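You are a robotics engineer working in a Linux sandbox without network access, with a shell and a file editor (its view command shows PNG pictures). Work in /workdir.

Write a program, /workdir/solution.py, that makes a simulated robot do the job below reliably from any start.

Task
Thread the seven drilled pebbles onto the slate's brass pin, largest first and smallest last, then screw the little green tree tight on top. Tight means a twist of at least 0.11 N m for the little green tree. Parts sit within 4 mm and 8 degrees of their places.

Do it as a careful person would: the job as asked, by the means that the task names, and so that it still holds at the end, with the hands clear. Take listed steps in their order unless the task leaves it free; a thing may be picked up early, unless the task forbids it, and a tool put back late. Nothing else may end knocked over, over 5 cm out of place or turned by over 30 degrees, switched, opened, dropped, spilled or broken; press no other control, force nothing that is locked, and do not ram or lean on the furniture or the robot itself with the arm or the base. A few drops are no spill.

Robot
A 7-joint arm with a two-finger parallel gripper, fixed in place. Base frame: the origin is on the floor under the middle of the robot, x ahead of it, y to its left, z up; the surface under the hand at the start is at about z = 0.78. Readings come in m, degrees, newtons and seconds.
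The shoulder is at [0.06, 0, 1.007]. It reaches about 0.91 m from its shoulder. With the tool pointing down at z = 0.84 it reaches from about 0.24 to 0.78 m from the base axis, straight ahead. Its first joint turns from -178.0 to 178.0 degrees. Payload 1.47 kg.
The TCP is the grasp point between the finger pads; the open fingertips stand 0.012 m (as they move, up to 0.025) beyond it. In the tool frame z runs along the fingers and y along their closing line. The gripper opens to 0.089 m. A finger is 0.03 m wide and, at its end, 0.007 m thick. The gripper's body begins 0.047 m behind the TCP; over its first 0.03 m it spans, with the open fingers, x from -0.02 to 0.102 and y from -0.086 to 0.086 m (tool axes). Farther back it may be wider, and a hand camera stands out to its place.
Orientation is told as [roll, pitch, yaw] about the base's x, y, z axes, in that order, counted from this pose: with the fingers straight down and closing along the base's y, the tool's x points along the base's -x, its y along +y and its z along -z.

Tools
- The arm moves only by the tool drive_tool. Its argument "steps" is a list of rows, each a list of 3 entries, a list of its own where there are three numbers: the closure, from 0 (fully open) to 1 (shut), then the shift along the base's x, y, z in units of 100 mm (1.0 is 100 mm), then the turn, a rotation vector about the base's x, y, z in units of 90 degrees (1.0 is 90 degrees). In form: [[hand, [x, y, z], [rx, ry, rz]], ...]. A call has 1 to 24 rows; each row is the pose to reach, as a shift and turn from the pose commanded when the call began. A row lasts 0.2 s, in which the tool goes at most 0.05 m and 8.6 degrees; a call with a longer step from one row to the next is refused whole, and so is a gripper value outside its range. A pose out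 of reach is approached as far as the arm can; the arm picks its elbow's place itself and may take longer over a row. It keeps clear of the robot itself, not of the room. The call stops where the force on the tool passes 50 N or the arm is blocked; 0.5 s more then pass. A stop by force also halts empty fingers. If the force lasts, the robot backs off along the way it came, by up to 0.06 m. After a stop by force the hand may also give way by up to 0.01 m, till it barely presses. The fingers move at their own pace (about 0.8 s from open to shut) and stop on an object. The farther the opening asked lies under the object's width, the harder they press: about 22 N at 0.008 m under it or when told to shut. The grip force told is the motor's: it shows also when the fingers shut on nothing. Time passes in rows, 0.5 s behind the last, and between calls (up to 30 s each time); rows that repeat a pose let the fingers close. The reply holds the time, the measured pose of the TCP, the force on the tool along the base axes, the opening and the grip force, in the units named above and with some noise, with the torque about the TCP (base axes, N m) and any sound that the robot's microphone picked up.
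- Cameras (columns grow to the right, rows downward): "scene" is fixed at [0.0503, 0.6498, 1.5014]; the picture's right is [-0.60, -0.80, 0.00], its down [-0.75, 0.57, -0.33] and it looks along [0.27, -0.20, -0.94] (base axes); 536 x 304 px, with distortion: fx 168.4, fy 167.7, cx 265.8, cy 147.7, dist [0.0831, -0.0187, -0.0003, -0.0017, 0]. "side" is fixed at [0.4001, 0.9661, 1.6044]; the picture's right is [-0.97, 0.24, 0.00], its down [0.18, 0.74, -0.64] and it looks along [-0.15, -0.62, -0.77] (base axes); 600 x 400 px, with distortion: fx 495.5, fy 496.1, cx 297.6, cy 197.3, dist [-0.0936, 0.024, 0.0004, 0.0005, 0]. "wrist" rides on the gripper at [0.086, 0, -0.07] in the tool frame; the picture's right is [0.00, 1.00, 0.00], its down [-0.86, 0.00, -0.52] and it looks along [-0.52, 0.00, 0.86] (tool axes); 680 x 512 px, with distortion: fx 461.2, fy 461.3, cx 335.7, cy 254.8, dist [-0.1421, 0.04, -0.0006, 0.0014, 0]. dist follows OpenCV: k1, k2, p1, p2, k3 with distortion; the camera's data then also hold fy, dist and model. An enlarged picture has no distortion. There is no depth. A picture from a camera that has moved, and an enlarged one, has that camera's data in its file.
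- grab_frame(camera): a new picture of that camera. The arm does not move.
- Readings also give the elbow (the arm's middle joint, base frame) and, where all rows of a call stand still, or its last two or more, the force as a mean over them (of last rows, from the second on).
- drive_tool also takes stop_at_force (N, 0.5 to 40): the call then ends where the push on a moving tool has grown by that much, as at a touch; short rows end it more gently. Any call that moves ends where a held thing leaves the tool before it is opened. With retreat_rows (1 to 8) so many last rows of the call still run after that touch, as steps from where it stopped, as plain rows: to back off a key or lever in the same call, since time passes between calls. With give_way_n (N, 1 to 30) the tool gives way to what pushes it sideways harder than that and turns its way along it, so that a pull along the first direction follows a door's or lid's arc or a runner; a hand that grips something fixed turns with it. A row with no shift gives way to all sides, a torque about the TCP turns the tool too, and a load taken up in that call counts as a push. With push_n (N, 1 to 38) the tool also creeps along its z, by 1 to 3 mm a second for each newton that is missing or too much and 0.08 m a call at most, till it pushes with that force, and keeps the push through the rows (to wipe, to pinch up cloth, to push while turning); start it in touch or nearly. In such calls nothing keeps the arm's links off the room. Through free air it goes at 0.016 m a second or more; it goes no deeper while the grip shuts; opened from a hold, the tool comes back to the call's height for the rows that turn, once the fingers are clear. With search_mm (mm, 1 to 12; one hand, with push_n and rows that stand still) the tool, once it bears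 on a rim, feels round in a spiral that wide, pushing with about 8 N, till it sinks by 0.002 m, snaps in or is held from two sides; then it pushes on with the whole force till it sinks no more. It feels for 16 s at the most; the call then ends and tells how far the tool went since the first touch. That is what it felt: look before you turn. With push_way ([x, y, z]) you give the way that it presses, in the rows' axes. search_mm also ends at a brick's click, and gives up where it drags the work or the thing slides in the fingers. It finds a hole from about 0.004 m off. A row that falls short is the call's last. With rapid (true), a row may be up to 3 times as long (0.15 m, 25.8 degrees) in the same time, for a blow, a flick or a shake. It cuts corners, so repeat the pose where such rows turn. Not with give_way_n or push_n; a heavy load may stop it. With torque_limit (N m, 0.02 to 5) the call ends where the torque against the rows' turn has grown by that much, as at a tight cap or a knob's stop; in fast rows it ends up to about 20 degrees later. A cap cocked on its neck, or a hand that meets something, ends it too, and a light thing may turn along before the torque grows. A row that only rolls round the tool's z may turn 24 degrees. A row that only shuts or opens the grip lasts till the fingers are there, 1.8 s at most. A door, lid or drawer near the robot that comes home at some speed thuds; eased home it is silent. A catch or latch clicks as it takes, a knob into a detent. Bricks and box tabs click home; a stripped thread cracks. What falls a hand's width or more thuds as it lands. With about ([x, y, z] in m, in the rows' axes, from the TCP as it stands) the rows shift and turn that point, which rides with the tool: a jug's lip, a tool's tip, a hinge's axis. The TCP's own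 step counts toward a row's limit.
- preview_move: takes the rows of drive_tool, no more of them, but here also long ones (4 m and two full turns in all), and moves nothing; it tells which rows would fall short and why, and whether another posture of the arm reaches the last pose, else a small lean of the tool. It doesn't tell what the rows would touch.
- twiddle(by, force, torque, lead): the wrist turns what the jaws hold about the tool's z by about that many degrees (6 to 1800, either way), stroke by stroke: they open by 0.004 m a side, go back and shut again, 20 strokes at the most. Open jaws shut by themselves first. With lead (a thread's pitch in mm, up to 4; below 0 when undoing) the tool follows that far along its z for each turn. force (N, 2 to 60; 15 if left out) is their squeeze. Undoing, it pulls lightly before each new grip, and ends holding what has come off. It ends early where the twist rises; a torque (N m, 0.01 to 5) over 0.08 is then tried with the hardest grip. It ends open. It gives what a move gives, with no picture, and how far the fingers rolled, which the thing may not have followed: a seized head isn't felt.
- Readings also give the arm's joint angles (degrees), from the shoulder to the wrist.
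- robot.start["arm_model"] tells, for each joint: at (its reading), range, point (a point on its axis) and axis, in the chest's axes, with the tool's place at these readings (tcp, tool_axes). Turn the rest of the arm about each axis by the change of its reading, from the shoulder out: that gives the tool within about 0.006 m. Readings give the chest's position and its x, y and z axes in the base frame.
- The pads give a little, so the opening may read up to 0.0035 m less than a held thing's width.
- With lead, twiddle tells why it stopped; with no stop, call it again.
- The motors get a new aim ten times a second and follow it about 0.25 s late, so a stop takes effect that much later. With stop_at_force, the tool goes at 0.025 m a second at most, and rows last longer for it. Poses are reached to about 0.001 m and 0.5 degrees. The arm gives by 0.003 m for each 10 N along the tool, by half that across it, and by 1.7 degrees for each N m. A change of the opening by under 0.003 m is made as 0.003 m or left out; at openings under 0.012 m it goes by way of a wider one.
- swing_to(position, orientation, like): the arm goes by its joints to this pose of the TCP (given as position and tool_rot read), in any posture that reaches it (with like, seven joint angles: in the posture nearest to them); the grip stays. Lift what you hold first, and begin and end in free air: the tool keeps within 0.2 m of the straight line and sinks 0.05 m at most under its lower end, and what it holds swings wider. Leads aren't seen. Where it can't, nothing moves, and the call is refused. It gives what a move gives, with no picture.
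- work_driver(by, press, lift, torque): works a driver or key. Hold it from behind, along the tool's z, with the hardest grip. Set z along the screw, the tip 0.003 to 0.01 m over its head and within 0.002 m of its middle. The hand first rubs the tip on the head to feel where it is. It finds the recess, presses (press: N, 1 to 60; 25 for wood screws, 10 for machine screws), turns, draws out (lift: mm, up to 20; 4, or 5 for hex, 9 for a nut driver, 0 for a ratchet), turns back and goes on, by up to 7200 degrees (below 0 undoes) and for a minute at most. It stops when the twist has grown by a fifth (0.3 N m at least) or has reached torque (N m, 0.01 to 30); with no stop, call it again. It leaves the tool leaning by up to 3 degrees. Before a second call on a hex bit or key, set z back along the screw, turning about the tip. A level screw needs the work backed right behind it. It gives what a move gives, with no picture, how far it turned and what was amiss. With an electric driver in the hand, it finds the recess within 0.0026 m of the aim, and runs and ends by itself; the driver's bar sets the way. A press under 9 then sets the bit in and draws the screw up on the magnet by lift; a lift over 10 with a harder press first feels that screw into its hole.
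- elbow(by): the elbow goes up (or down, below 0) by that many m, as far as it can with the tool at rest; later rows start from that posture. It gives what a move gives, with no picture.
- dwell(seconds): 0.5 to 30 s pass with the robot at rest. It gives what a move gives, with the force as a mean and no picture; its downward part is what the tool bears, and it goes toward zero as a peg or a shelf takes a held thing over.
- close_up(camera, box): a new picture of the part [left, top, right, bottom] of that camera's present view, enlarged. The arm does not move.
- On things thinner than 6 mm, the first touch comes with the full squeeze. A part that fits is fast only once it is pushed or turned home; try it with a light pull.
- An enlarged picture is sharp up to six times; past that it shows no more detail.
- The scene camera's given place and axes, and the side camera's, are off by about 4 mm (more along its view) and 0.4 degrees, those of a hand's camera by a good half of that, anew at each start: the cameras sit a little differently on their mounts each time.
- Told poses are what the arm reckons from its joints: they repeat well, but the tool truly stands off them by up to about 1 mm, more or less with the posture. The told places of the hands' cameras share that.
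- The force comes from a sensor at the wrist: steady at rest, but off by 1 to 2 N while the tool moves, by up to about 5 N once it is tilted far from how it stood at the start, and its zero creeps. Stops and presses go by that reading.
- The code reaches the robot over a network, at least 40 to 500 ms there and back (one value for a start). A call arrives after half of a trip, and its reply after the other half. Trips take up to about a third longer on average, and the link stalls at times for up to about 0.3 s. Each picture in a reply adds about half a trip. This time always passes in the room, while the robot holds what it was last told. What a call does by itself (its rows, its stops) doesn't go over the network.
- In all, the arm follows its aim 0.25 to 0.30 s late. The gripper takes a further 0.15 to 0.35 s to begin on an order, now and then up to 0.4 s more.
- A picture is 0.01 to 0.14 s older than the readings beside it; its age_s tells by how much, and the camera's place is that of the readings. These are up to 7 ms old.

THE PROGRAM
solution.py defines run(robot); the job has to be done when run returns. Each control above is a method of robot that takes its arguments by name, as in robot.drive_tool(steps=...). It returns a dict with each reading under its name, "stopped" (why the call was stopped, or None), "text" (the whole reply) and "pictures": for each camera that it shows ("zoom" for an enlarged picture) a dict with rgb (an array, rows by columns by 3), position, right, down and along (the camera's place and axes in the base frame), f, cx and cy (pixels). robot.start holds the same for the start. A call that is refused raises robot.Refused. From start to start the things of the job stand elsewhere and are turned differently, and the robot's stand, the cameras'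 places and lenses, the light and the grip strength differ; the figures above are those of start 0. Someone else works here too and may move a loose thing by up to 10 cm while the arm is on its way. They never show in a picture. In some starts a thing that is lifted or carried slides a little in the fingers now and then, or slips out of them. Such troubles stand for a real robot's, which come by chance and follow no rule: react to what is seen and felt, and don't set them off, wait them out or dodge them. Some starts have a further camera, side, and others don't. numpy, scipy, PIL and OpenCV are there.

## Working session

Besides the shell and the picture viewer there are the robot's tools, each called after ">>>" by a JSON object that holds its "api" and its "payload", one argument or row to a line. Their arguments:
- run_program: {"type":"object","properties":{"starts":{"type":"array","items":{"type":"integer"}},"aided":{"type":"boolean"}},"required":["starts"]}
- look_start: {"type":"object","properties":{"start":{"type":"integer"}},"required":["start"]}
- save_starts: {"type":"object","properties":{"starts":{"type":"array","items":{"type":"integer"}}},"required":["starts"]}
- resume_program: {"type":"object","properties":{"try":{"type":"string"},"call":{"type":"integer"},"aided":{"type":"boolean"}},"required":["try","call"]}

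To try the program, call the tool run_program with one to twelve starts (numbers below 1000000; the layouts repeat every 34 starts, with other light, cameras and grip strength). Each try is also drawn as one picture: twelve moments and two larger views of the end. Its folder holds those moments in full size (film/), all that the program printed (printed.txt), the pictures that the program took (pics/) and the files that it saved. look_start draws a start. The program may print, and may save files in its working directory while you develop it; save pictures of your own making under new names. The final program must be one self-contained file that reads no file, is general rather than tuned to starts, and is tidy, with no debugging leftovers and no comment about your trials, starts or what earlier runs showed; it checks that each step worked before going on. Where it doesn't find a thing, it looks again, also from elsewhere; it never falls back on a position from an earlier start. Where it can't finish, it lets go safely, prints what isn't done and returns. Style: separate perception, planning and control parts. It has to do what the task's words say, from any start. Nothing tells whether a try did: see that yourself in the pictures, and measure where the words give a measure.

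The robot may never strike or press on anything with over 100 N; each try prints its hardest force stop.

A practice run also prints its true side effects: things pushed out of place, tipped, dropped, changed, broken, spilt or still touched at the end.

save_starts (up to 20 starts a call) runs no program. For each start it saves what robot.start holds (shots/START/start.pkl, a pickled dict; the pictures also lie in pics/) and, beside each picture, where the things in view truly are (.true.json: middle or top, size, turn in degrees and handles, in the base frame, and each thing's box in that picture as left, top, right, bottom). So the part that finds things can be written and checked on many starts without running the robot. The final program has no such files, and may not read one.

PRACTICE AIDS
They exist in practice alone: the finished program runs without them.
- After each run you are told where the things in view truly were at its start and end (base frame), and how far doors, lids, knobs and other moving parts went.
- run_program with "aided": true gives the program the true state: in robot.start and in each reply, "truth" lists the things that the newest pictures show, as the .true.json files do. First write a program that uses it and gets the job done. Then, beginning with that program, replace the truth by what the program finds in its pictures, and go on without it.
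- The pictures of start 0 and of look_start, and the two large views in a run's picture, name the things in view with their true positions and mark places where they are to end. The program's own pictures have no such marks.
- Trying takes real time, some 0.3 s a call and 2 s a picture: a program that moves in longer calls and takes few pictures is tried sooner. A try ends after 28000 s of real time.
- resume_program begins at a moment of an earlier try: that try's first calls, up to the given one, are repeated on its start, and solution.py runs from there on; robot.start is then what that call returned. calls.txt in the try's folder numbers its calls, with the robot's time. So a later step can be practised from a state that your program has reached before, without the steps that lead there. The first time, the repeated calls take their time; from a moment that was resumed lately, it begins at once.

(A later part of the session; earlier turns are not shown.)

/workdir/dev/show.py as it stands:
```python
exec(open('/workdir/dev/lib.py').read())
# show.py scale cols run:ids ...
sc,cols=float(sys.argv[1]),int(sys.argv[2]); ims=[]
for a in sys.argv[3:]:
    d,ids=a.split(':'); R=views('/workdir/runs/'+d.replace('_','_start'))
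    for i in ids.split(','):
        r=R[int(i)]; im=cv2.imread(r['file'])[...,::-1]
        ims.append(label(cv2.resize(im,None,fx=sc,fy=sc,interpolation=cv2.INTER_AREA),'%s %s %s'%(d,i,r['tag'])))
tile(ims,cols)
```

View /workdir/runs/021_start0/film.png

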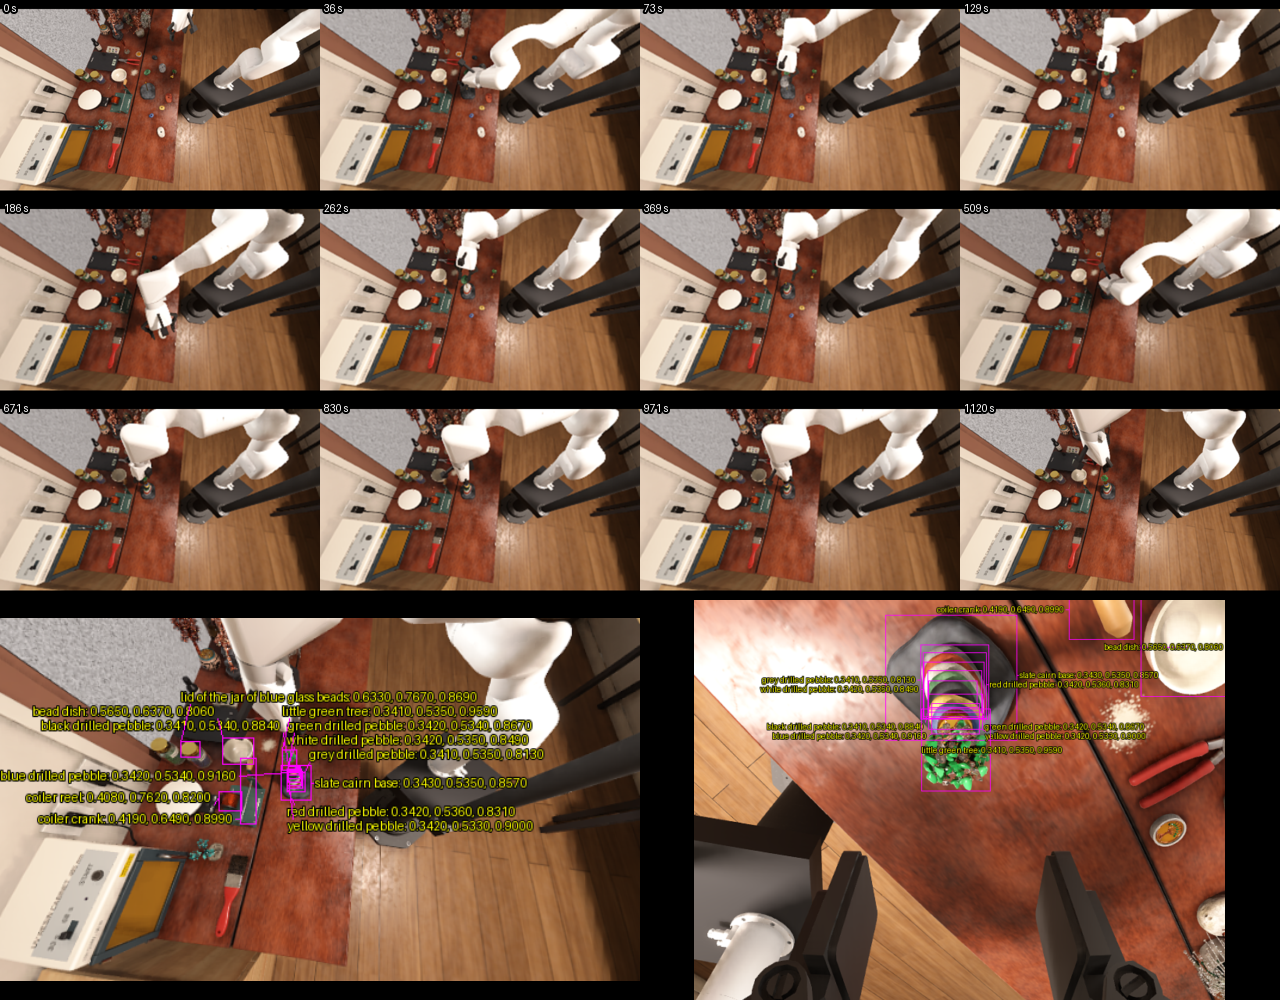

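```bash
cd /workdir && awk '/== thread blue/{c++} c==1' runs/021_start0/log.txt | cut -c1-230 | tail -32; echo; awk '/== fit_tree/{c++} c==1' runs/021_start0/log.txt | cut -c1-230 | head -100
```

```text
   seen blue [0.1751 0.6224 0.795 ] yaw 87 score 0.61 err [-0.9 -0.6] yaw 1 tilt 0 z 0.788
   cheapest 0.69
   grasp [0.1737 0.615  0.8088] aside -1 lean 49 width 0.0278 [ 83.   9.  -4. 128.   0.  -5.   0.]
drive 431.7 [0.1738, 0.6152, 0.859] [0.2, 48.9, -101.0] F [-0.3, 0.0, 0.3] M [-0.04, -0.03, -0.01] op 0.0437 q [85, 27, -7, 129, -4, -25, 6]   
drive 434.7 [0.1736, 0.6149, 0.8087] [0.2, 49.0, -101.0] F [-0.2, -0.2, 0.9] M [-0.09, -0.01, 0.01] op 0.0437 q [85, 35, -6, 127, -3, -31, 6] {'stop_at_force': 6}  
drive 437.1 [0.1735, 0.6149, 0.8087] [0.2, 49.0, -101.0] F [-0.2, -0.1, 0.8] M [-0.09, -0.02, 0.0] op 0.0273 q [85, 35, -6, 127, -3, -31, 6]   
drive 439.1 [0.1739, 0.6142, 0.9888] [0.2, 48.9, -101.0] F [0.1, -0.1, 0.3] M [-0.06, 0.01, 0.03] op 0.0273 q [84, 9, -5, 128, -4, -5, 4]   
   cheapest 0.68
swing 441.0 [0.2347, 0.5759, 1.0009] [-1.1, 28.5, -134.6] F [-0.3, 0.1, 0.0] M [-0.03, -0.04, -0.02] op 0.0273 q [81, 8, -5, 111, -21, 37, 45] [ 80.   8.  -4. 111. -21.  37.  45.]  
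swing 442.4 [0.2647, 0.5571, 1.0015] [6.0, 32.3, -155.3] F [-0.2, -0.2, 0.1] M [0.01, -0.01, 0.03] op 0.0273 q [80, 13, -2, 103, -36, 56, 75] [ 82.  13.  -3. 103. -36.  55.  74.]  
swing 443.9 [0.2955, 0.5367, 0.9888] [-0.3, 49.0, 177.1] F [-0.1, -0.2, 0.1] M [0.01, 0.03, 0.04] op 0.0273 q [83, 18, -1, 101, -54, 68, 110] [ 84.  18.  -2. 101. -54.  68. 110.]  
drive 445.4 [0.2952, 0.5366, 0.9886] [-0.2, 48.9, 177.2] F [0.2, 0.0, 0.2] M [0.0, 0.07, 0.02] op 0.0273 q [83, 18, -1, 101, -54, 68, 110]   
view 56 sight_pin 445.4 drift [ 0.2 -1.  -0. ]
   pin score 0.75 [0.3409 0.535  0.9326] slant 0.24
   pin moved [-0.1  0.2  0. ]
view 57 thread 445.4 drift [ 0.2 -1.  -0.1]
   hole score 0.72 [0.15 0.15 0.  ]
drive 446.8 [0.3332, 0.5346, 0.9883] [-0.2, 48.9, 177.2] F [-0.4, -0.5, 0.0] M [0.05, -0.01, 0.07] op 0.0273 q [80, 19, -2, 101, -55, 64, 108]   
drive 448.2 [0.3333, 0.5346, 0.9747] [-0.1, 48.9, 177.3] F [-0.1, -0.1, 0.3] M [0.0, 0.05, 0.02] op 0.0273 q [80, 20, -2, 102, -55, 63, 109]   
view 58 thread 448.2 drift [ 0.1 -0.8 -0.4]
drive 449.7 [0.3332, 0.5347, 0.975] [-0.2, 48.9, 177.2] F [-0.3, 0.0, 0.2] M [-0.01, 0.01, 0.01] op 0.0273 q [80, 20, -2, 102, -55, 63, 109]   
drive 451.8 [0.3334, 0.5345, 0.9668] [-0.2, 48.9, 177.2] F [0.2, -0.2, 0.1] M [0.01, 0.05, 0.04] op 0.0273 q [80, 20, -3, 102, -56, 62, 110] {'stop_at_force': 3.5}  
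   slide depth -4.6 to land 29.8 [ 0.18 -0.25 -0.08]
drive 453.4 [0.3333, 0.5349, 0.9641] [-0.2, 48.9, 177.2] F [-0.1, -0.3, 1.3] M [0.02, 0.06, 0.04] op 0.0273 q [80, 20, -3, 102, -56, 62, 110] {'stop_at_force': 3.5} stopped in row 5: the force on the tool changed by as much as was
   slide depth -1.9 to land 27.1 [ 0.08 -0.29  0.97]
drive 454.7 [0.3332, 0.5348, 0.9641] [-0.2, 48.9, 177.3] F [-0.1, -0.3, 1.4] M [-0.01, 0.06, 0.02] op 0.0273 q [80, 20, -2, 102, -56, 62, 110] {'stop_at_force': 3.5} stopped in row 3: the force on the tool changed by as much as wa
   slide depth -1.9 to land 27.1 [ 0.08 -0.29  1.07]
drive 456.0 [0.3331, 0.5347, 0.9641] [-0.2, 48.9, 177.3] F [0.1, -0.2, 1.4] M [0.0, 0.07, 0.02] op 0.0273 q [80, 20, -2, 102, -56, 62, 110] {'stop_at_force': 3.5} stopped in row 3: the force on the tool changed by as much as was a
   slide depth -1.9 to land 27.1 [ 0.28 -0.19  1.07]
drive 457.2 [0.3329, 0.5347, 0.9641] [-0.2, 48.9, 177.3] F [-0.2, -0.1, 1.5] M [-0.01, 0.05, 0.01] op 0.0273 q [80, 20, -2, 102, -56, 62, 110] {'stop_at_force': 3.5} stopped in row 3: the force on the tool changed by as much as wa
   slide depth -1.9 to land 27.1 [-0.02 -0.09  1.17]
!! trouble: the pebble didn't go down the pin

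== fit_tree
drive 525.4 [0.3342, 0.5358, 0.9883] [0.1, 49.0, 177.4] F [-0.1, -0.2, 0.5] M [0.02, 0.02, 0.04] op 0.0887 q [80, 19, -2, 100, -55, 64, 107]   
swing 528.5 [0.3107, 0.2646, 0.9951] [0.2, 31.2, -133.4] F [0.1, 0.1, 0.7] M [-0.06, 0.03, 0.02] op 0.0887 q [46, -45, 0, 162, 0, 32, 0] [ 47. -45.  -0. 162.   0.  32.   0.]  
view 66 look_again 528.5 drift [ 0.4 -0.2  0.1]
   seen tree [0.335  0.291  0.7982] yaw -63 score 1.00 err [0. 1.] yaw 1 tilt 80 z 0.799
   cheapest 0.37
   grasp [0.3286 0.3037 0.808 ] aside -112 lean -10 width 0.0254 [ 43. -15.   0. 130.  11.  63. 102.]
swing 531.5 [0.3283, 0.3038, 0.9893] [-0.2, -9.9, 116.5] F [0.0, -0.4, 0.4] M [0.04, -0.03, 0.01] op 0.0887 q [41, -16, 3, 130, 12, 62, 102] [ 43. -15.   0. 130.  11.  63. 102.]  
drive 533.3 [0.3283, 0.3037, 0.9891] [-0.2, -9.9, 116.6] F [-0.1, -0.1, 0.3] M [0.0, -0.05, 0.01] op 0.0412 q [41, -16, 3, 130, 12, 62, 102]   
drive 539.0 [0.3286, 0.3037, 0.8678] [-0.2, -10.0, 116.6] F [-0.2, 0.0, 0.5] M [-0.01, -0.05, 0.02] op 0.0412 q [41, -6, 4, 142, 15, 41, 97] {'stop_at_force': 6}  
view 67 look_again 539.0 drift [-0.1 -0.5 -0.1]
   seen tree [0.3354 0.2899 0.7982] yaw -62 score 0.96 err [ 0.4 -0.1] yaw 2 tilt 80 z 0.799
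   cheapest 0.12
   grasp [0.3288 0.3025 0.808 ] aside -111 lean -10 width 0.0254 [ 43. -15.   0. 130.  11.  63. 101.]
drive 540.4 [0.3289, 0.302, 0.8579] [-0.2, -10.0, 117.6] F [-0.3, 0.2, 0.6] M [-0.05, -0.08, 0.02] op 0.0412 q [41, -4, 4, 143, 15, 40, 95]   
drive 543.4 [0.3285, 0.3025, 0.8079] [-0.2, -10.0, 117.6] F [0.2, 0.3, 0.3] M [-0.06, 0.0, 0.03] op 0.0412 q [41, 3, 5, 145, 18, 31, 92] {'stop_at_force': 6}  
drive 545.3 [0.3285, 0.3024, 0.808] [-0.2, -10.0, 117.6] F [-0.5, 0.0, 0.9] M [-0.03, -0.06, 0.01] op 0.0251 q [41, 3, 5, 145, 18, 31, 92]   
drive 547.5 [0.3284, 0.3026, 0.9892] [-0.2, -10.0, 117.6] F [-0.3, 0.1, -0.3] M [-0.01, -0.06, 0.02] op 0.0251 q [42, -16, 2, 130, 11, 63, 101]   
   cheapest 0.80
swing 549.2 [0.3354, 0.4185, 1.001] [1.1, 29.9, 145.3] F [-0.5, -0.1, -0.4] M [0.03, -0.05, 0.05] op 0.0251 q [69, 10, 0, 102, -29, 79, 113] [ 70.  10.  -0. 102. -29.  79. 113.]  
swing 550.9 [0.341, 0.5347, 0.9871] [-0.5, 69.9, 176.8] F [-0.2, -0.2, -0.4] M [0.02, 0.04, 0.04] op 0.0251 q [84, 24, -2, 103, -76, 74, 124] [ 86.  24.  -3. 103. -75.  74. 124.]  
drive 552.3 [0.3411, 0.5347, 0.987] [-0.5, 69.9, 176.8] F [0.1, -0.1, 0.1] M [0.01, 0.12, 0.03] op 0.0251 q [84, 24, -2, 103, -76, 74, 124]   
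view 68 sight_pin 552.3 drift [-0.  -0.8  0.5]
   pin score 0.89 [0.341  0.535  0.9326] slant 0.21
   pin moved [-0.2  0.1  0. ]
view 69 seat_tree 552.3 drift [-0.  -0.8  0.5]
   nut [(0.79, np.float64(0.0)), (0.74, np.float64(2.8)), (0.62, np.float64(5.2)), (0.6, np.float64(19.4))]
drive 553.7 [0.3293, 0.5358, 0.9867] [-0.5, 69.8, 176.7] F [0.0, 0.0, -0.4] M [0.0, 0.05, 0.03] op 0.0251 q [85, 24, -1, 103, -75, 75, 124]   
drive 555.1 [0.3294, 0.5358, 0.9867] [-0.5, 69.9, 176.8] F [0.0, 0.3, -0.1] M [-0.01, 0.08, -0.02] op 0.0251 q [85, 24, -1, 103, -75, 75, 124]   
drive 557.1 [0.3295, 0.5358, 0.9787] [-0.4, 69.9, 176.8] F [-0.2, -0.1, -0.1] M [0.02, 0.08, 0.05] op 0.0251 q [85, 24, -1, 104, -75, 75, 125] {'stop_at_force': 3.5}  
   slide depth -23.8 to land 33.3 [-0.08 -0.07  0.12]
drive 559.2 [0.3296, 0.5356, 0.9713] [-0.4, 69.9, 176.8] F [-0.2, -0.1, 0.0] M [0.01, 0.09, 0.04] op 0.0251 q [85, 25, -1, 104, -76, 75, 126] {'stop_at_force': 3.5}  
   slide depth -16.4 to land 25.9 [-0.06 -0.09  0.11]
drive 561.2 [0.3292, 0.5353, 0.9633] [-0.5, 69.9, 176.8] F [-0.1, -0.1, -0.1] M [0.01, 0.09, 0.03] op 0.0251 q [85, 26, -1, 104, -76, 75, 127] {'stop_at_force': 3.5}  
   slide depth -8.4 to land 17.9 [-0.14  0.01  0.17]
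drive 563.3 [0.3289, 0.5356, 0.9549] [-0.5, 69.9, 176.8] F [0.1, -0.2, 0.2] M [0.02, 0.13, 0.06] op 0.0251 q [85, 26, -1, 104, -76, 74, 128] {'stop_at_force': 3.5}  
   slide depth -0.0 to land 9.5 [-0.08 -0.04  0.3 ]
drive 564.9 [0.3289, 0.5357, 0.9497] [-0.3, 69.9, 177.0] F [0.1, 0.2, 1.2] M [-0.05, 0.1, 0.0] op 0.0251 q [85, 27, -1, 104, -76, 74, 128] {'stop_at_force': 3.5} stopped in row 5: the force on the tool changed by as much as was as
   slide depth 5.2 to land 4.3 [0.09 0.2  1.39]
drive 566.1 [0.3289, 0.5357, 0.9497] [-0.3, 70.0, 176.9] F [-0.2, 0.1, 1.5] M [-0.02, 0.07, 0.02] op 0.0251 q [85, 27, -1, 104, -76, 74, 129] {'stop_at_force': 3.5} stopped in row 3: the force on the tool changed by as much as was
   slide depth 5.2 to land 4.3 [-0.21  0.1   1.69]
drive 567.4 [0.3289, 0.5357, 0.9497] [-0.3, 70.0, 176.9] F [0.1, 0.0, 1.6] M [-0.01, 0.07, 0.05] op 0.0251 q [85, 27, -1, 104, -76, 74, 129] {'stop_at_force': 3.5} stopped in row 3: the force on the tool changed by as much as was 
   slide depth 5.2 to land 4.3 [0.09 0.   1.79]
drive 568.6 [0.3289, 0.5357, 0.9497] [-0.3, 70.0, 176.9] F [0.1, 0.2, 1.5] M [-0.01, 0.02, 0.03] op 0.0251 q [85, 27, -1, 104, -76, 74, 129] {'stop_at_force': 3.5} stopped in row 3: the force on the tool changed by as much as was 
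   slide depth 5.2 to land 4.3 [0.09 0.2  1.69]
drive 569.8 [0.3289, 0.5359, 0.9524] [-0.7, 69.8, 176.5] F [0.2, -0.2, -0.4] M [0.02, 0.05, 0.04] op 0.0251 q [85, 27, -1, 104, -76, 74, 128]   
drive 571.2 [0.3288, 0.5357, 0.9516] [-0.5, 69.9, 176.8] F [-0.1, -0.2, 0.1] M [0.02, 0.1, 0.04] op 0.0251 q [85, 27, -1, 104, -76, 74, 128]   
drive 572.7 [0.3292, 0.5358, 0.9513] [-0.5, 69.9, 176.7] F [-0.5, -0.2, -0.1] M [0.01, 0.1, 0.02] op 0.0251 q [85, 27, -1, 104, -76, 74, 128] {'stop_at_force': 2} stopped in row 4: the force on the tool changed by as much as was a
   probe 1 True 0.4 0.28300465470958097
drive 574.5 [0.3283, 0.5355, 0.9508] [-0.5, 69.9, 176.8] F [0.2, 0.0, -0.1] M [0.01, 0.08, 0.04] op 0.0251 q [85, 27, -1, 104, -76, 74, 128] {'stop_at_force': 2} stopped in row 6: the force on the tool changed by as much as was as
   probe -1 True 0.3 -0.6017050813829014
drive 575.5 [0.3284, 0.5355, 0.9517] [-0.5, 69.9, 176.7] F [-0.1, -0.2, -0.4] M [0.01, 0.04, 0.05] op 0.0251 q [85, 27, -1, 104, -76, 74, 128]   
drive 577.3 [0.3285, 0.5353, 0.9502] [-0.5, 69.9, 176.8] F [-0.1, -0.2, 0.0] M [0.02, 0.11, 0.05] op 0.0251 q [85, 27, -1, 104, -76, 74, 128] {'stop_at_force': 2}  
drive 578.9 [0.3285, 0.5353, 0.9501] [-0.5, 69.9, 176.8] F [-0.1, -0.3, 0.3] M [0.01, 0.04, 0.06] op 0.0605 q [85, 27, -1, 104, -76, 74, 128]   
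drive 580.4 [0.268, 0.5385, 0.9498] [-0.5, 69.8, 176.7] F [-0.2, -0.1, 0.5] M [0.01, 0.04, 0.04] op 0.0605 q [89, 27, 2, 104, -73, 81, 130]   
drive 582.0 [0.2688, 0.5381, 1.0572] [-0.2, 70.0, 177.1] F [-0.1, 0.2, 0.1] M [-0.01, 0.01, 0.0] op 0.0605 q [89, 19, 3, 100, -71, 85, 118]   
drive 583.7 [0.2688, 0.5381, 1.0571] [-0.2, 70.0, 177.1] F [0.1, 0.0, 0.6] M [0.0, 0.08, 0.02] op 0.0883 q [89, 19, 3, 100, -71, 85, 118]   
swing 586.2 [0.3046, 0.5364, 1.0826] [35.6, 8.4, -129.0] F [-0.3, 0.0, 0.4] M [0.02, -0.01, 0.03] op 0.0883 q [77, 31, 4, 62, -37, 99, 31] [ 78.  31.   2.  62. -36.  98.  30.]  
swing 588.7 [0.3415, 0.5351, 1.0574] [-0.2, 0.0, -69.6] F [-0.3, 0.0, 0.4] M [0.0, -0.06, 0.02] op 0.0883 q [59, 28, 5, 64, -2, 88, -47] [ 61.  28.   1.  65.  -1.  87. -48.]  
view 70 screw_tree 588.7 drift [ 0.3 -0.3 -0.2]
   crown 736 [ 2. -1.  0.]
drive 592.6 [0.3408, 0.535, 0.9858] [-0.2, -0.1, -69.6] F [-0.5, 0.1, 0.4] M [-0.01, -0.08, 0.02] op 0.0663 q [58, 27, 6, 78, -3, 75, -47] {'stop_at_force': 4}  
drive 594.1 [0.3408, 0.535, 0.986] [-0.1, -0.1, -69.6] F [-0.5, 0.3, 0.5] M [-0.04, -0.09, 0.03] op 0.0663 q [58, 27, 6, 78, -3, 75, -47]   
drive 596.3 [0.3409, 0.5349, 0.9862] [-0.2, -0.1, -69.6] F [-0.3, 0.0, 0.5] M [0.0, -0.05, 0.03] op 0.0431 q [58, 27, 6, 78, -3, 75, -47]   
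drive 601.7 [0.3412, 0.5352, 0.9859] [-0.1, -0.1, -165.7] F [-0.5, 0.1, 0.6] M [-0.02, -0.09, 0.01] op 0.0431 q [69, 27, -10, 78, 5, 75, 45] {'torque_limit': 0.09}  
drive 603.3 [0.3412, 0.5352, 0.9859] [-0.1, -0.1, -165.7] F [-0.3, 0.0, 0.6] M [0.0, -0.06, 0.03] op 0.0561 q [69, 27, -10, 78, 5, 75, 45]   
drive 606.7 [0.3408, 0.5349, 0.9856] [-0.1, 0.1, -69.6] F [-0.3, -0.1, 0.3] M [0.02, -0.05, 0.03] op 0.0561 q [60, 26, 4, 78, -2, 75, -47]   
drive 608.1 [0.3407, 0.5349, 0.9858] [-0.1, 0.1, -69.7] F [-0.2, -0.3, 0.3] M [0.04, -0.04, 0.03] op 0.0561 q [60, 26, 4, 78, -2, 75, -47]   
drive 610.3 [0.3413, 0.5351, 0.9861] [-0.1, 0.1, -69.7] F [0.0, 0.1, 0.7] M [-0.01, -0.05, 0.03] op 0.0437 q [60, 26, 4, 78, -2, 75, -47]   
drive 615.7 [0.3412, 0.5352, 0.9858] [0.1, 0.0, -165.6] F [-0.8, 0.0, 0.5] M [-0.01, -0.11, 0.02] op 0.0437 q [69, 27, -8, 78, 4, 75, 46] {'torque_limit': 0.09}  
drive 617.4 [0.3412, 0.5352, 0.9858] [0.1, 0.0, -165.6] F [-0.6, -0.1, 0.3] M [0.01, -0.1, 0.02] op 0.0564 q [69, 27, -8, 78, 4, 75, 46]   
drive 620.8 [0.3407, 0.535, 0.9854] [0.1, 0.1, -69.7] F [-0.5, 0.2, 0.5] M [-0.03, -0.08, 0.02] op 0.0564 q [59, 26, 5, 79, -2, 75, -47]   
drive 622.2 [0.3409, 0.535, 0.9859] [0.1, 0.1, -69.8] F [-0.1, 0.1, 0.4] M [-0.01, -0.03, 0.02] op 0.0564 q [59, 26, 5, 79, -2, 75, -47]   
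drive 623.8 [0.3413, 0.5351, 0.9861] [0.1, 0.1, -69.8] F [-0.2, 0.6, 0.8] M [-0.06, -0.06, 0.02] op 0.0431 q [59, 26, 5, 79, -2, 75, -47]   
drive 629.2 [0.3412, 0.5352, 0.9857] [0.3, 0.1, -165.9] F [-0.4, -0.4, 2.9] M [0.0, -0.07, 0.04] op 0.0431 q [70, 27, -10, 78, 5, 76, 46] {'torque_limit': 0.09}  
drive 630.8 [0.341, 0.535, 0.9855] [0.3, 0.1, -165.9] F [-0.5, 0.1, 0.4] M [-0.01, -0.09, 0.02] op 0.0564 q [70, 27, -10, 78, 5, 75, 46]   
drive 634.3 [0.3407, 0.5352, 0.9854] [-0.1, 0.1, -69.8] F [-0.3, 0.3, 0.5] M [-0.04, -0.06, 0.02] op 0.0564 q [58, 27, 6, 78, -3, 75, -46]   
drive 635.7 [0.3407, 0.5352, 0.9855] [0.0, 0.1, -69.8] F [-0.4, 0.0, 0.5] M [0.0, -0.08, 0.02] op 0.0564 q [58, 27, 6, 78, -3, 75, -46]   
drive 637.3 [0.3412, 0.5353, 0.9857] [0.0, 0.1, -69.9] F [-0.2, 0.2, 0.5] M [-0.02, -0.07, 0.02] op 0.0428 q [58, 27, 6, 78, -3, 75, -46]   
drive 642.7 [0.3414, 0.5353, 0.9852] [0.2, 0.1, -165.7] F [0.0, 0.1, 1.0] M [-0.03, -0.05, 0.01] op 0.0428 q [69, 27, -9, 78, 4, 75, 46] {'torque_limit': 0.09}  
drive 644.4 [0.3414, 0.5353, 0.9852] [0.2, 0.1, -165.7] F [-0.3, -0.4, 0.4] M [0.06, -0.06, 0.03] op 0.0564 q [69, 27, -9, 78, 4, 75, 46]   
drive 647.8 [0.341, 0.5352, 0.9852] [-0.2, -0.1, -69.7] F [-0.6, -0.1, 0.6] M [0.02, -0.11, 0.02] op 0.0564 q [59, 27, 4, 78, -2, 75, -47]   
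drive 649.2 [0.3411, 0.535, 0.9849] [-0.2, -0.1, -69.8] F [-0.3, 0.1, 0.7] M [-0.01, -0.06, 0.02] op 0.0564 q [59, 27, 4, 78, -2, 75, -47]   
drive 651.4 [0.3413, 0.5351, 0.985] [-0.2, -0.1, -69.8] F [-0.5, 0.0, 0.6] M [0.0, -0.09, 0.01] op 0.0425 q [59, 27, 4, 78, -2, 75, -47]   
drive 656.8 [0.3411, 0.5352, 0.9847] [0.0, -0.2, -165.9] F [-0.4, 0.1, 0.9] M [-0.02, -0.1, 0.04] op 0.0425 q [70, 27, -11, 78, 5, 75, 45] {'torque_limit': 0.09}  
drive 658.4 [0.3411, 0.5352, 0.9847] [0.0, -0.2, -165.9] F [-0.7, 0.1, 0.6] M [-0.01, -0.12, 0.02] op 0.0564 q [70, 27, -11, 78, 5, 75, 45]   
drive 661.9 [0.3414, 0.535, 0.985] [0.0, 0.0, -69.8] F [-0.4, -0.2, 0.5] M [0.03, -0.08, 0.03] op 0.0564 q [58, 27, 6, 78, -3, 75, -46]   
drive 663.3 [0.3414, 0.5351, 0.985] [0.0, 0.0, -69.8] F [-0.3, -0.2, 0.5] M [0.03, -0.06, 0.02] op 0.0564 q [58, 27, 6, 78, -3, 75, -46]   
drive 665.4 [0.3413, 0.535, 0.9851] [0.0, 0.0, -69.8] F [-0.3, 0.1, 0.5] M [-0.01, -0.07, 0.03] op 0.0431 q [58, 27, 6, 78, -3, 75, -46]   
drive 670.9 [0.3411, 0.5352, 0.9847] [0.2, -0.1, -165.7] F [-0.7, -0.5, 2.8] M [0.02, -0.09, 0.03] op 0.0431 q [69, 27, -10, 78, 4, 75, 45] {'torque_limit': 0.09}  
drive 672.5 [0.3411, 0.5351, 0.9841] [0.2, -0.1, -165.7] F [-0.2, -0.2, 0.4] M [0.03, -0.05, 0.03] op 0.0561 q [69, 27, -10, 78, 4, 75, 45]   
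drive 675.9 [0.3407, 0.5349, 0.9846] [0.2, 0.1, -69.6] F [-0.3, -0.1, 0.3] M [0.01, -0.06, 0.02] op 0.0561 q [60, 26, 4, 79, -2, 75, -47]   
drive 677.4 [0.3406, 0.5349, 0.9846] [0.2, 0.1, -69.7] F [-0.3, 0.0, 0.3] M [-0.01, -0.07, 0.02] op 0.0561 q [60, 26, 4, 79, -2, 75, -47]   
drive 679.0 [0.3414, 0.5352, 0.9848] [0.1, -0.1, -69.7] F [-0.9, -1.1, 2.5] M [0.13, -0.26, 0.02] op 0.0437 q [60, 26, 4, 79, -2, 75, -47]   
drive 684.4 [0.3413, 0.5352, 0.9845] [0.2, 0.0, -165.8] F [-0.6, 0.1, 3.5] M [-0.17, -0.22, 0.03] op 0.0437 q [69, 27, -8, 78, 4, 75, 46] {'torque_limit': 0.09}  
drive 686.0 [0.3414, 0.5352, 0.9837] [0.2, 0.0, -165.8] F [-0.5, 0.1, 0.4] M [-0.01, -0.09, 0.02] op 0.0564 q [69, 27, -8, 78, 4, 75, 46]   
drive 689.4 [0.3411, 0.5349, 0.9842] [0.2, 0.1, -69.6] F [-0.3, 0.0, 0.7] M [0.0, -0.06, 0.02] op 0.0564 q [59, 26, 5, 79, -2, 74, -47]   
drive 690.8 [0.3412, 0.535, 0.9842] [0.2, 0.1, -69.7] F [-0.4, 0.0, 0.7] M [0.0, -0.08, 0.02] op 0.0564 q [59, 26, 5, 79, -2, 74, -47]   
drive 692.7 [0.3415, 0.5353, 0.9845] [0.1, 0.0, -69.7] F [-0.4, 0.3, 0.7] M [-0.06, -0.07, 0.02] op 0.0431 q [59, 26, 5, 79, -2, 75, -47]   
drive 698.1 [0.3413, 0.5354, 0.9841] [0.2, -0.1, -165.8] F [-0.6, -0.1, 3.1] M [-0.01, -0.08, 0.04] op 0.0431 q [70, 27, -10, 78, 5, 75, 45] {'torque_limit': 0.09}  
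```

```bash
cd /workdir && grep -n -E 'view (5[0-9]|6[0-9]) ' runs/021_start0/log.txt | cut -c1-100; python3 dev/show.py 0.6 3 021_0:56,57,58,62,63,64
```

```text
396:view 50 sight_pin 394.9 drift [-0.1 -0.9  0.1]
399:view 51 thread 394.9 drift [-0.1 -0.9  0.1]
403:view 52 thread 397.9 drift [ 0.3 -0.8 -0.1]
419:view 53 thread 414.6 drift [ 0.  -0.4  0.6]
425:view 54 look_again 420.5 drift [ 0.6 -0.4  0.3]
432:view 55 look_again 430.2 drift [-0.2 -0.2 -0. ]
445:view 56 sight_pin 445.4 drift [ 0.2 -1.  -0. ]
448:view 57 thread 445.4 drift [ 0.2 -1.  -0.1]
452:view 58 thread 448.2 drift [ 0.1 -0.8 -0.4]
476:view 59 views_round 479.7 drift [-0.3 -0.2  0.1]
479:view 60 look_again 481.3 drift [-0.1  0.2 -0.4]
486:view 61 look_again 490.4 drift [-0.4 -0.2 -0.5]
499:view 62 sight_pin 505.7 drift [ 0.6 -0.2  0.2]
502:view 63 thread 505.7 drift [ 0.5 -0.2  0.2]
506:view 64 thread 508.7 drift [ 0.2 -0.7  0.3]
520:view 65 thread 523.5 drift [ 0.  -0.4 -0. ]
525:view 66 look_again 528.5 drift [ 0.4 -0.2  0.1]
532:view 67 look_again 539.0 drift [-0.1 -0.5 -0.1]
544:view 68 sight_pin 552.3 drift [-0.  -0.8  0.5]
547:view 69 seat_tree 552.3 drift [-0.  -0.8  0.5]
```

View /workdir/dev/a.jpg

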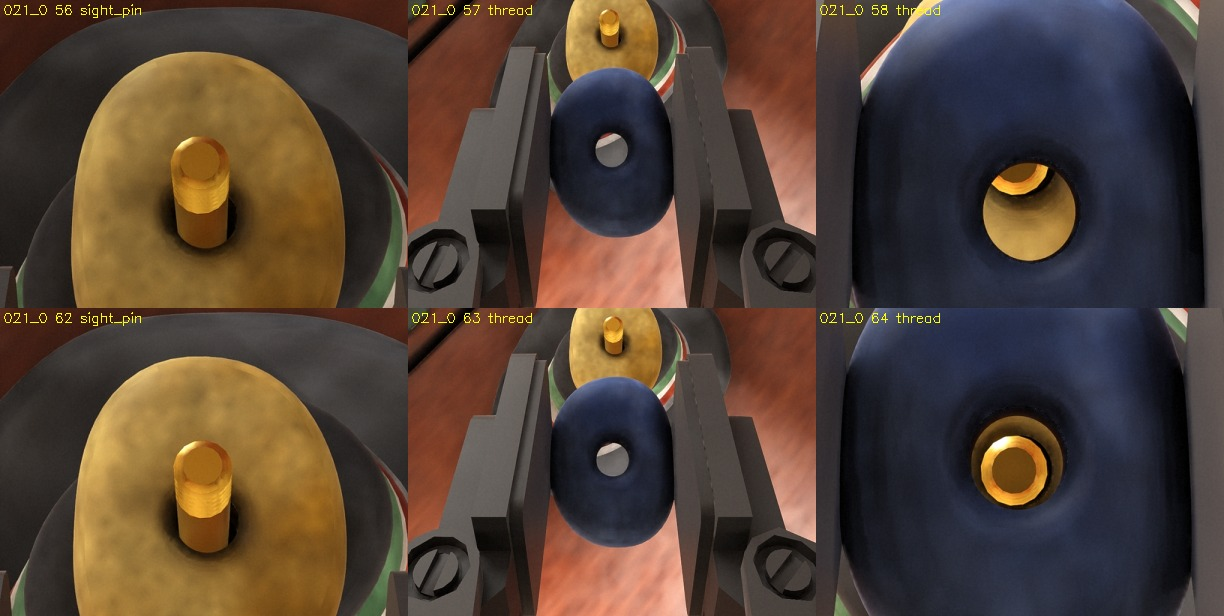

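```bash
cd /workdir && grep -B4 -A12 'slipped' runs/021_start0/log.txt | cut -c1-170; ls -la --time-style=full-iso runs/021_start0 runs/021_start11 | head -40; ls -la --time-style=full-iso solution.py; cat runs/021_start0/printed.txt | tail -5; grep -i -c thud runs/021_start0/calls.txt; head -5 runs/021_start0/calls.txt | cut -c1-300
```

```text
drive 167.5 [0.0545, 0.6313, 0.8574] [0.1, 49.0, -20.9] F [-0.4, 0.2, -0.1] M [-0.03, -0.02, 0.03] op 0.0629 q [71, 36, 8, 95, 56, 57, -118]   
drive 170.6 [0.0549, 0.6311, 0.8078] [0.1, 49.0, -20.9] F [-0.1, -0.1, 0.2] M [-0.01, -0.03, 0.0] op 0.0629 q [70, 42, 9, 94, 57, 54, -122] {'stop_at_force': 6}  
drive 172.4 [0.055, 0.6312, 0.808] [0.2, 49.0, -20.8] F [0.3, 0.6, 1.0] M [0.02, -0.06, 0.0] op 0.0465 q [70, 42, 9, 94, 57, 54, -122]   
drive 174.3 [0.0553, 0.6311, 0.9784] [0.0, 48.8, -21.1] F [-0.2, 0.1, 0.2] M [-0.03, -0.05, 0.02] op 0.0139 q [70, 27, 8, 91, 51, 66, -106]  stopped in row 7: the held th
!! trouble: it slipped out of the fingers
== thread white
drive 175.3 [0.055, 0.6307, 0.9886] [0.2, 49.0, -20.9] F [0.0, -0.1, 0.1] M [-0.01, 0.0, 0.01] op 0.0 q [70, 26, 8, 90, 50, 66, -105]   
drive 177.6 [0.055, 0.6307, 0.9887] [0.2, 49.0, -20.9] F [0.1, 0.2, 0.1] M [-0.04, -0.01, 0.04] op 0.0887 q [70, 26, 8, 90, 50, 66, -105]   
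swing 180.4 [0.0494, 0.5966, 1.0944] [0.0, 31.2, -89.0] F [-0.2, -0.2, 0.1] M [0.0, -0.02, -0.01] op 0.0887 q [91, 0, 0, 108, 0, 41, 0] [ 91.   0.  -0. 108.   0.  41.  -0
view 26 views_round 180.4 drift [-0.6 -0.3 -0.8]
   seen white [0.0382 0.6339 0.797 ] yaw 165 score 0.90 err [-0.8 -1.1] yaw 1 tilt 0 z 0.789
swing 182.2 [0.0395, 0.5976, 0.9959] [-0.1, 31.3, -88.3] F [0.1, 0.2, 0.1] M [-0.05, 0.01, 0.02] op 0.0887 q [90, 5, 2, 119, 0, 25, 0] [ 92.   5.  -0. 119.   0.  25.  -0.
view 27 look_again 182.2 drift [-0.1  0.1  0.2]
   seen white [0.0382 0.6339 0.797 ] yaw 162 score 0.76 err [-0.8 -1.1] yaw -2 tilt 0 z 0.789
   cheapest 0.70
   grasp [0.0441 0.632  0.8077] aside 71 lean 49 width 0.0465 [  73.   28.    4.   88.   51.   70. -106.]
swing 184.2 [0.0416, 0.6154, 0.9928] [-6.3, 23.9, -59.4] F [0.0, 0.3, 0.5] M [-0.06, -0.03, 0.01] op 0.0887 q [79, 16, 8, 99, 21, 51, -47] [ 84.  16.   3.  99.  23.  51. 
--
   cheapest 0.76
swing 310.0 [0.5098, 0.3505, 0.9989] [-0.2, 40.7, -128.4] F [-0.3, -0.4, -0.3] M [0.0, -0.02, 0.01] op 0.0369 q [91, -3, -53, 130, 31, 14, -41] [ 90.  -3. -52. 130.  30. 
swing 311.3 [0.4644, 0.3977, 1.0] [0.6, 36.1, -103.4] F [-0.1, 0.0, 0.0] M [-0.06, 0.0, -0.01] op 0.0369 q [92, 1, -53, 122, 40, 33, -66] [ 74.   1. -34. 122.  40.  33. -
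swing 312.9 [0.4421, 0.4227, 0.9999] [0.3, 34.8, -90.3] F [-1.4, -0.2, -1.0] M [0.06, -0.15, -0.09] op 0.0 q [71, 4, -31, 116, 42, 44, -76] [ 56.   7. -16. 111.  45.  52.
!! trouble: it slipped out of the fingers
== thread black
drive 315.1 [0.4427, 0.4228, 1.0012] [0.5, 34.9, -90.3] F [-0.2, -0.3, 0.4] M [0.0, -0.04, -0.01] op 0.0883 q [72, 4, -32, 116, 42, 43, -76]   
swing 317.4 [0.5303, 0.2883, 1.0953] [0.2, 31.3, -148.2] F [-0.6, -0.1, 0.2] M [0.0, -0.07, -0.01] op 0.0883 q [32, -8, 0, 117, 0, 40, 0] [ 31.  -8.  -0. 117.   0.  40.  
view 41 views_round 317.4 drift [ 0.6 -0.5  0. ]
   seen black [0.4467 0.287  0.796 ] yaw 174 score 0.57 err [-0.3  0. ] yaw 2 tilt 0 z 0.788
   seen tree [0.3356 0.2912 0.7982] yaw -61 score 0.99 err [0.6 1.2] yaw 3 tilt 80 z 0.799
swing 319.4 [0.4171, 0.2649, 0.9952] [0.3, 31.3, -143.4] F [-0.1, -0.4, 0.3] M [0.02, 0.0, 0.03] op 0.0883 q [34, -25, 2, 149, 2, 24, -1] [ 37. -25.  -0. 149.   0.  25.  
view 42 look_again 319.4 drift [ 0.2 -0.7  0.1]
   seen black [0.4467 0.286  0.796 ] yaw 171 score 0.68 err [-0.3 -1. ] yaw -1 tilt 0 z 0.788
   cheapest 1.11
   grasp [0.4536 0.2849 0.8084] aside 135 lean 49 width 0.0369 [  22.   38.    1.   66.   26.  118. -145.]
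swing 321.9 [0.4357, 0.2741, 0.9942] [-9.3, 10.7, -83.3] F [-0.3, -0.2, 0.2] M [0.02, -0.06, -0.01] op 0.0883 q [30, 1, 0, 111, 14, 73, -73] [ 28.   1.   2. 111.  14.  73
runs/021_start0:
total 2084
drwxr-xr-x  4 agent agent    4096 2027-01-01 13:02:32.933016592 +0000 .
drwxr-xr-x 36 agent agent    4096 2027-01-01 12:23:16.808903954 +0000 ..
-rw-r--r--  1 agent agent   14353 1970-01-01 00:00:00.000000000 +0000 calls.txt
drwxr-xr-x  2 agent agent    4096 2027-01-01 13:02:32.889016590 +0000 film
-rw-r--r--  1 agent agent 1690488 1970-01-01 00:00:00.000000000 +0000 film.png
-rw-r--r--  1 agent agent  104841 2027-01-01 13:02:04.855799466 +0000 log.txt
drwxr-xr-x  2 agent agent    4096 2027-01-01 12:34:49.604799095 +0000 pics
-rw-r--r--  1 agent agent      56 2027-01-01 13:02:04.855799466 +0000 printed.txt
-rw-r--r--  1 agent agent   67674 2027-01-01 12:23:16.510341726 +0000 solution.py
-rw-r--r--  1 agent agent  222845 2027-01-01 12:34:49.624319675 +0000 views.pkl

runs/021_start11:
total 2164
drwxr-xr-x  4 agent agent    4096 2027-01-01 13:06:40.113028408 +0000 .
drwxr-xr-x 36 agent agent    4096 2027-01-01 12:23:16.808903954 +0000 ..
-rw-r--r--  1 agent agent   13886 1970-01-01 00:00:00.000000000 +0000 calls.txt
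drwxr-xr-x  2 agent agent    4096 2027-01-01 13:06:40.057028406 +0000 film
-rw-r--r--  1 agent agent 1827290 1970-01-01 00:00:00.000000000 +0000 film.png
-rw-r--r--  1 agent agent   98987 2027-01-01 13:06:12.377680922 +0000 log.txt
drwxr-xr-x  2 agent agent    4096 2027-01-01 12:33:07.996249447 +0000 pics
-rw-r--r--  1 agent agent      56 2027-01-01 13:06:12.377680922 +0000 printed.txt
-rw-r--r--  1 agent agent   67674 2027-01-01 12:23:16.821792060 +0000 solution.py
-rw-r--r--  1 agent agent  169097 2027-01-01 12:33:08.011881940 +0000 views.pkl
-rw-r--r-- 1 agent agent 67674 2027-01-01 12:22:47.335396542 +0000 solution.py
Done: the pebbles are on the pin and the tree is tight.
0
1 3.7 s swing_to
2 3.8 s grab_frame
3 6.1 s swing_to
4 6.2 s grab_frame
5 8.1 s swing_to
```

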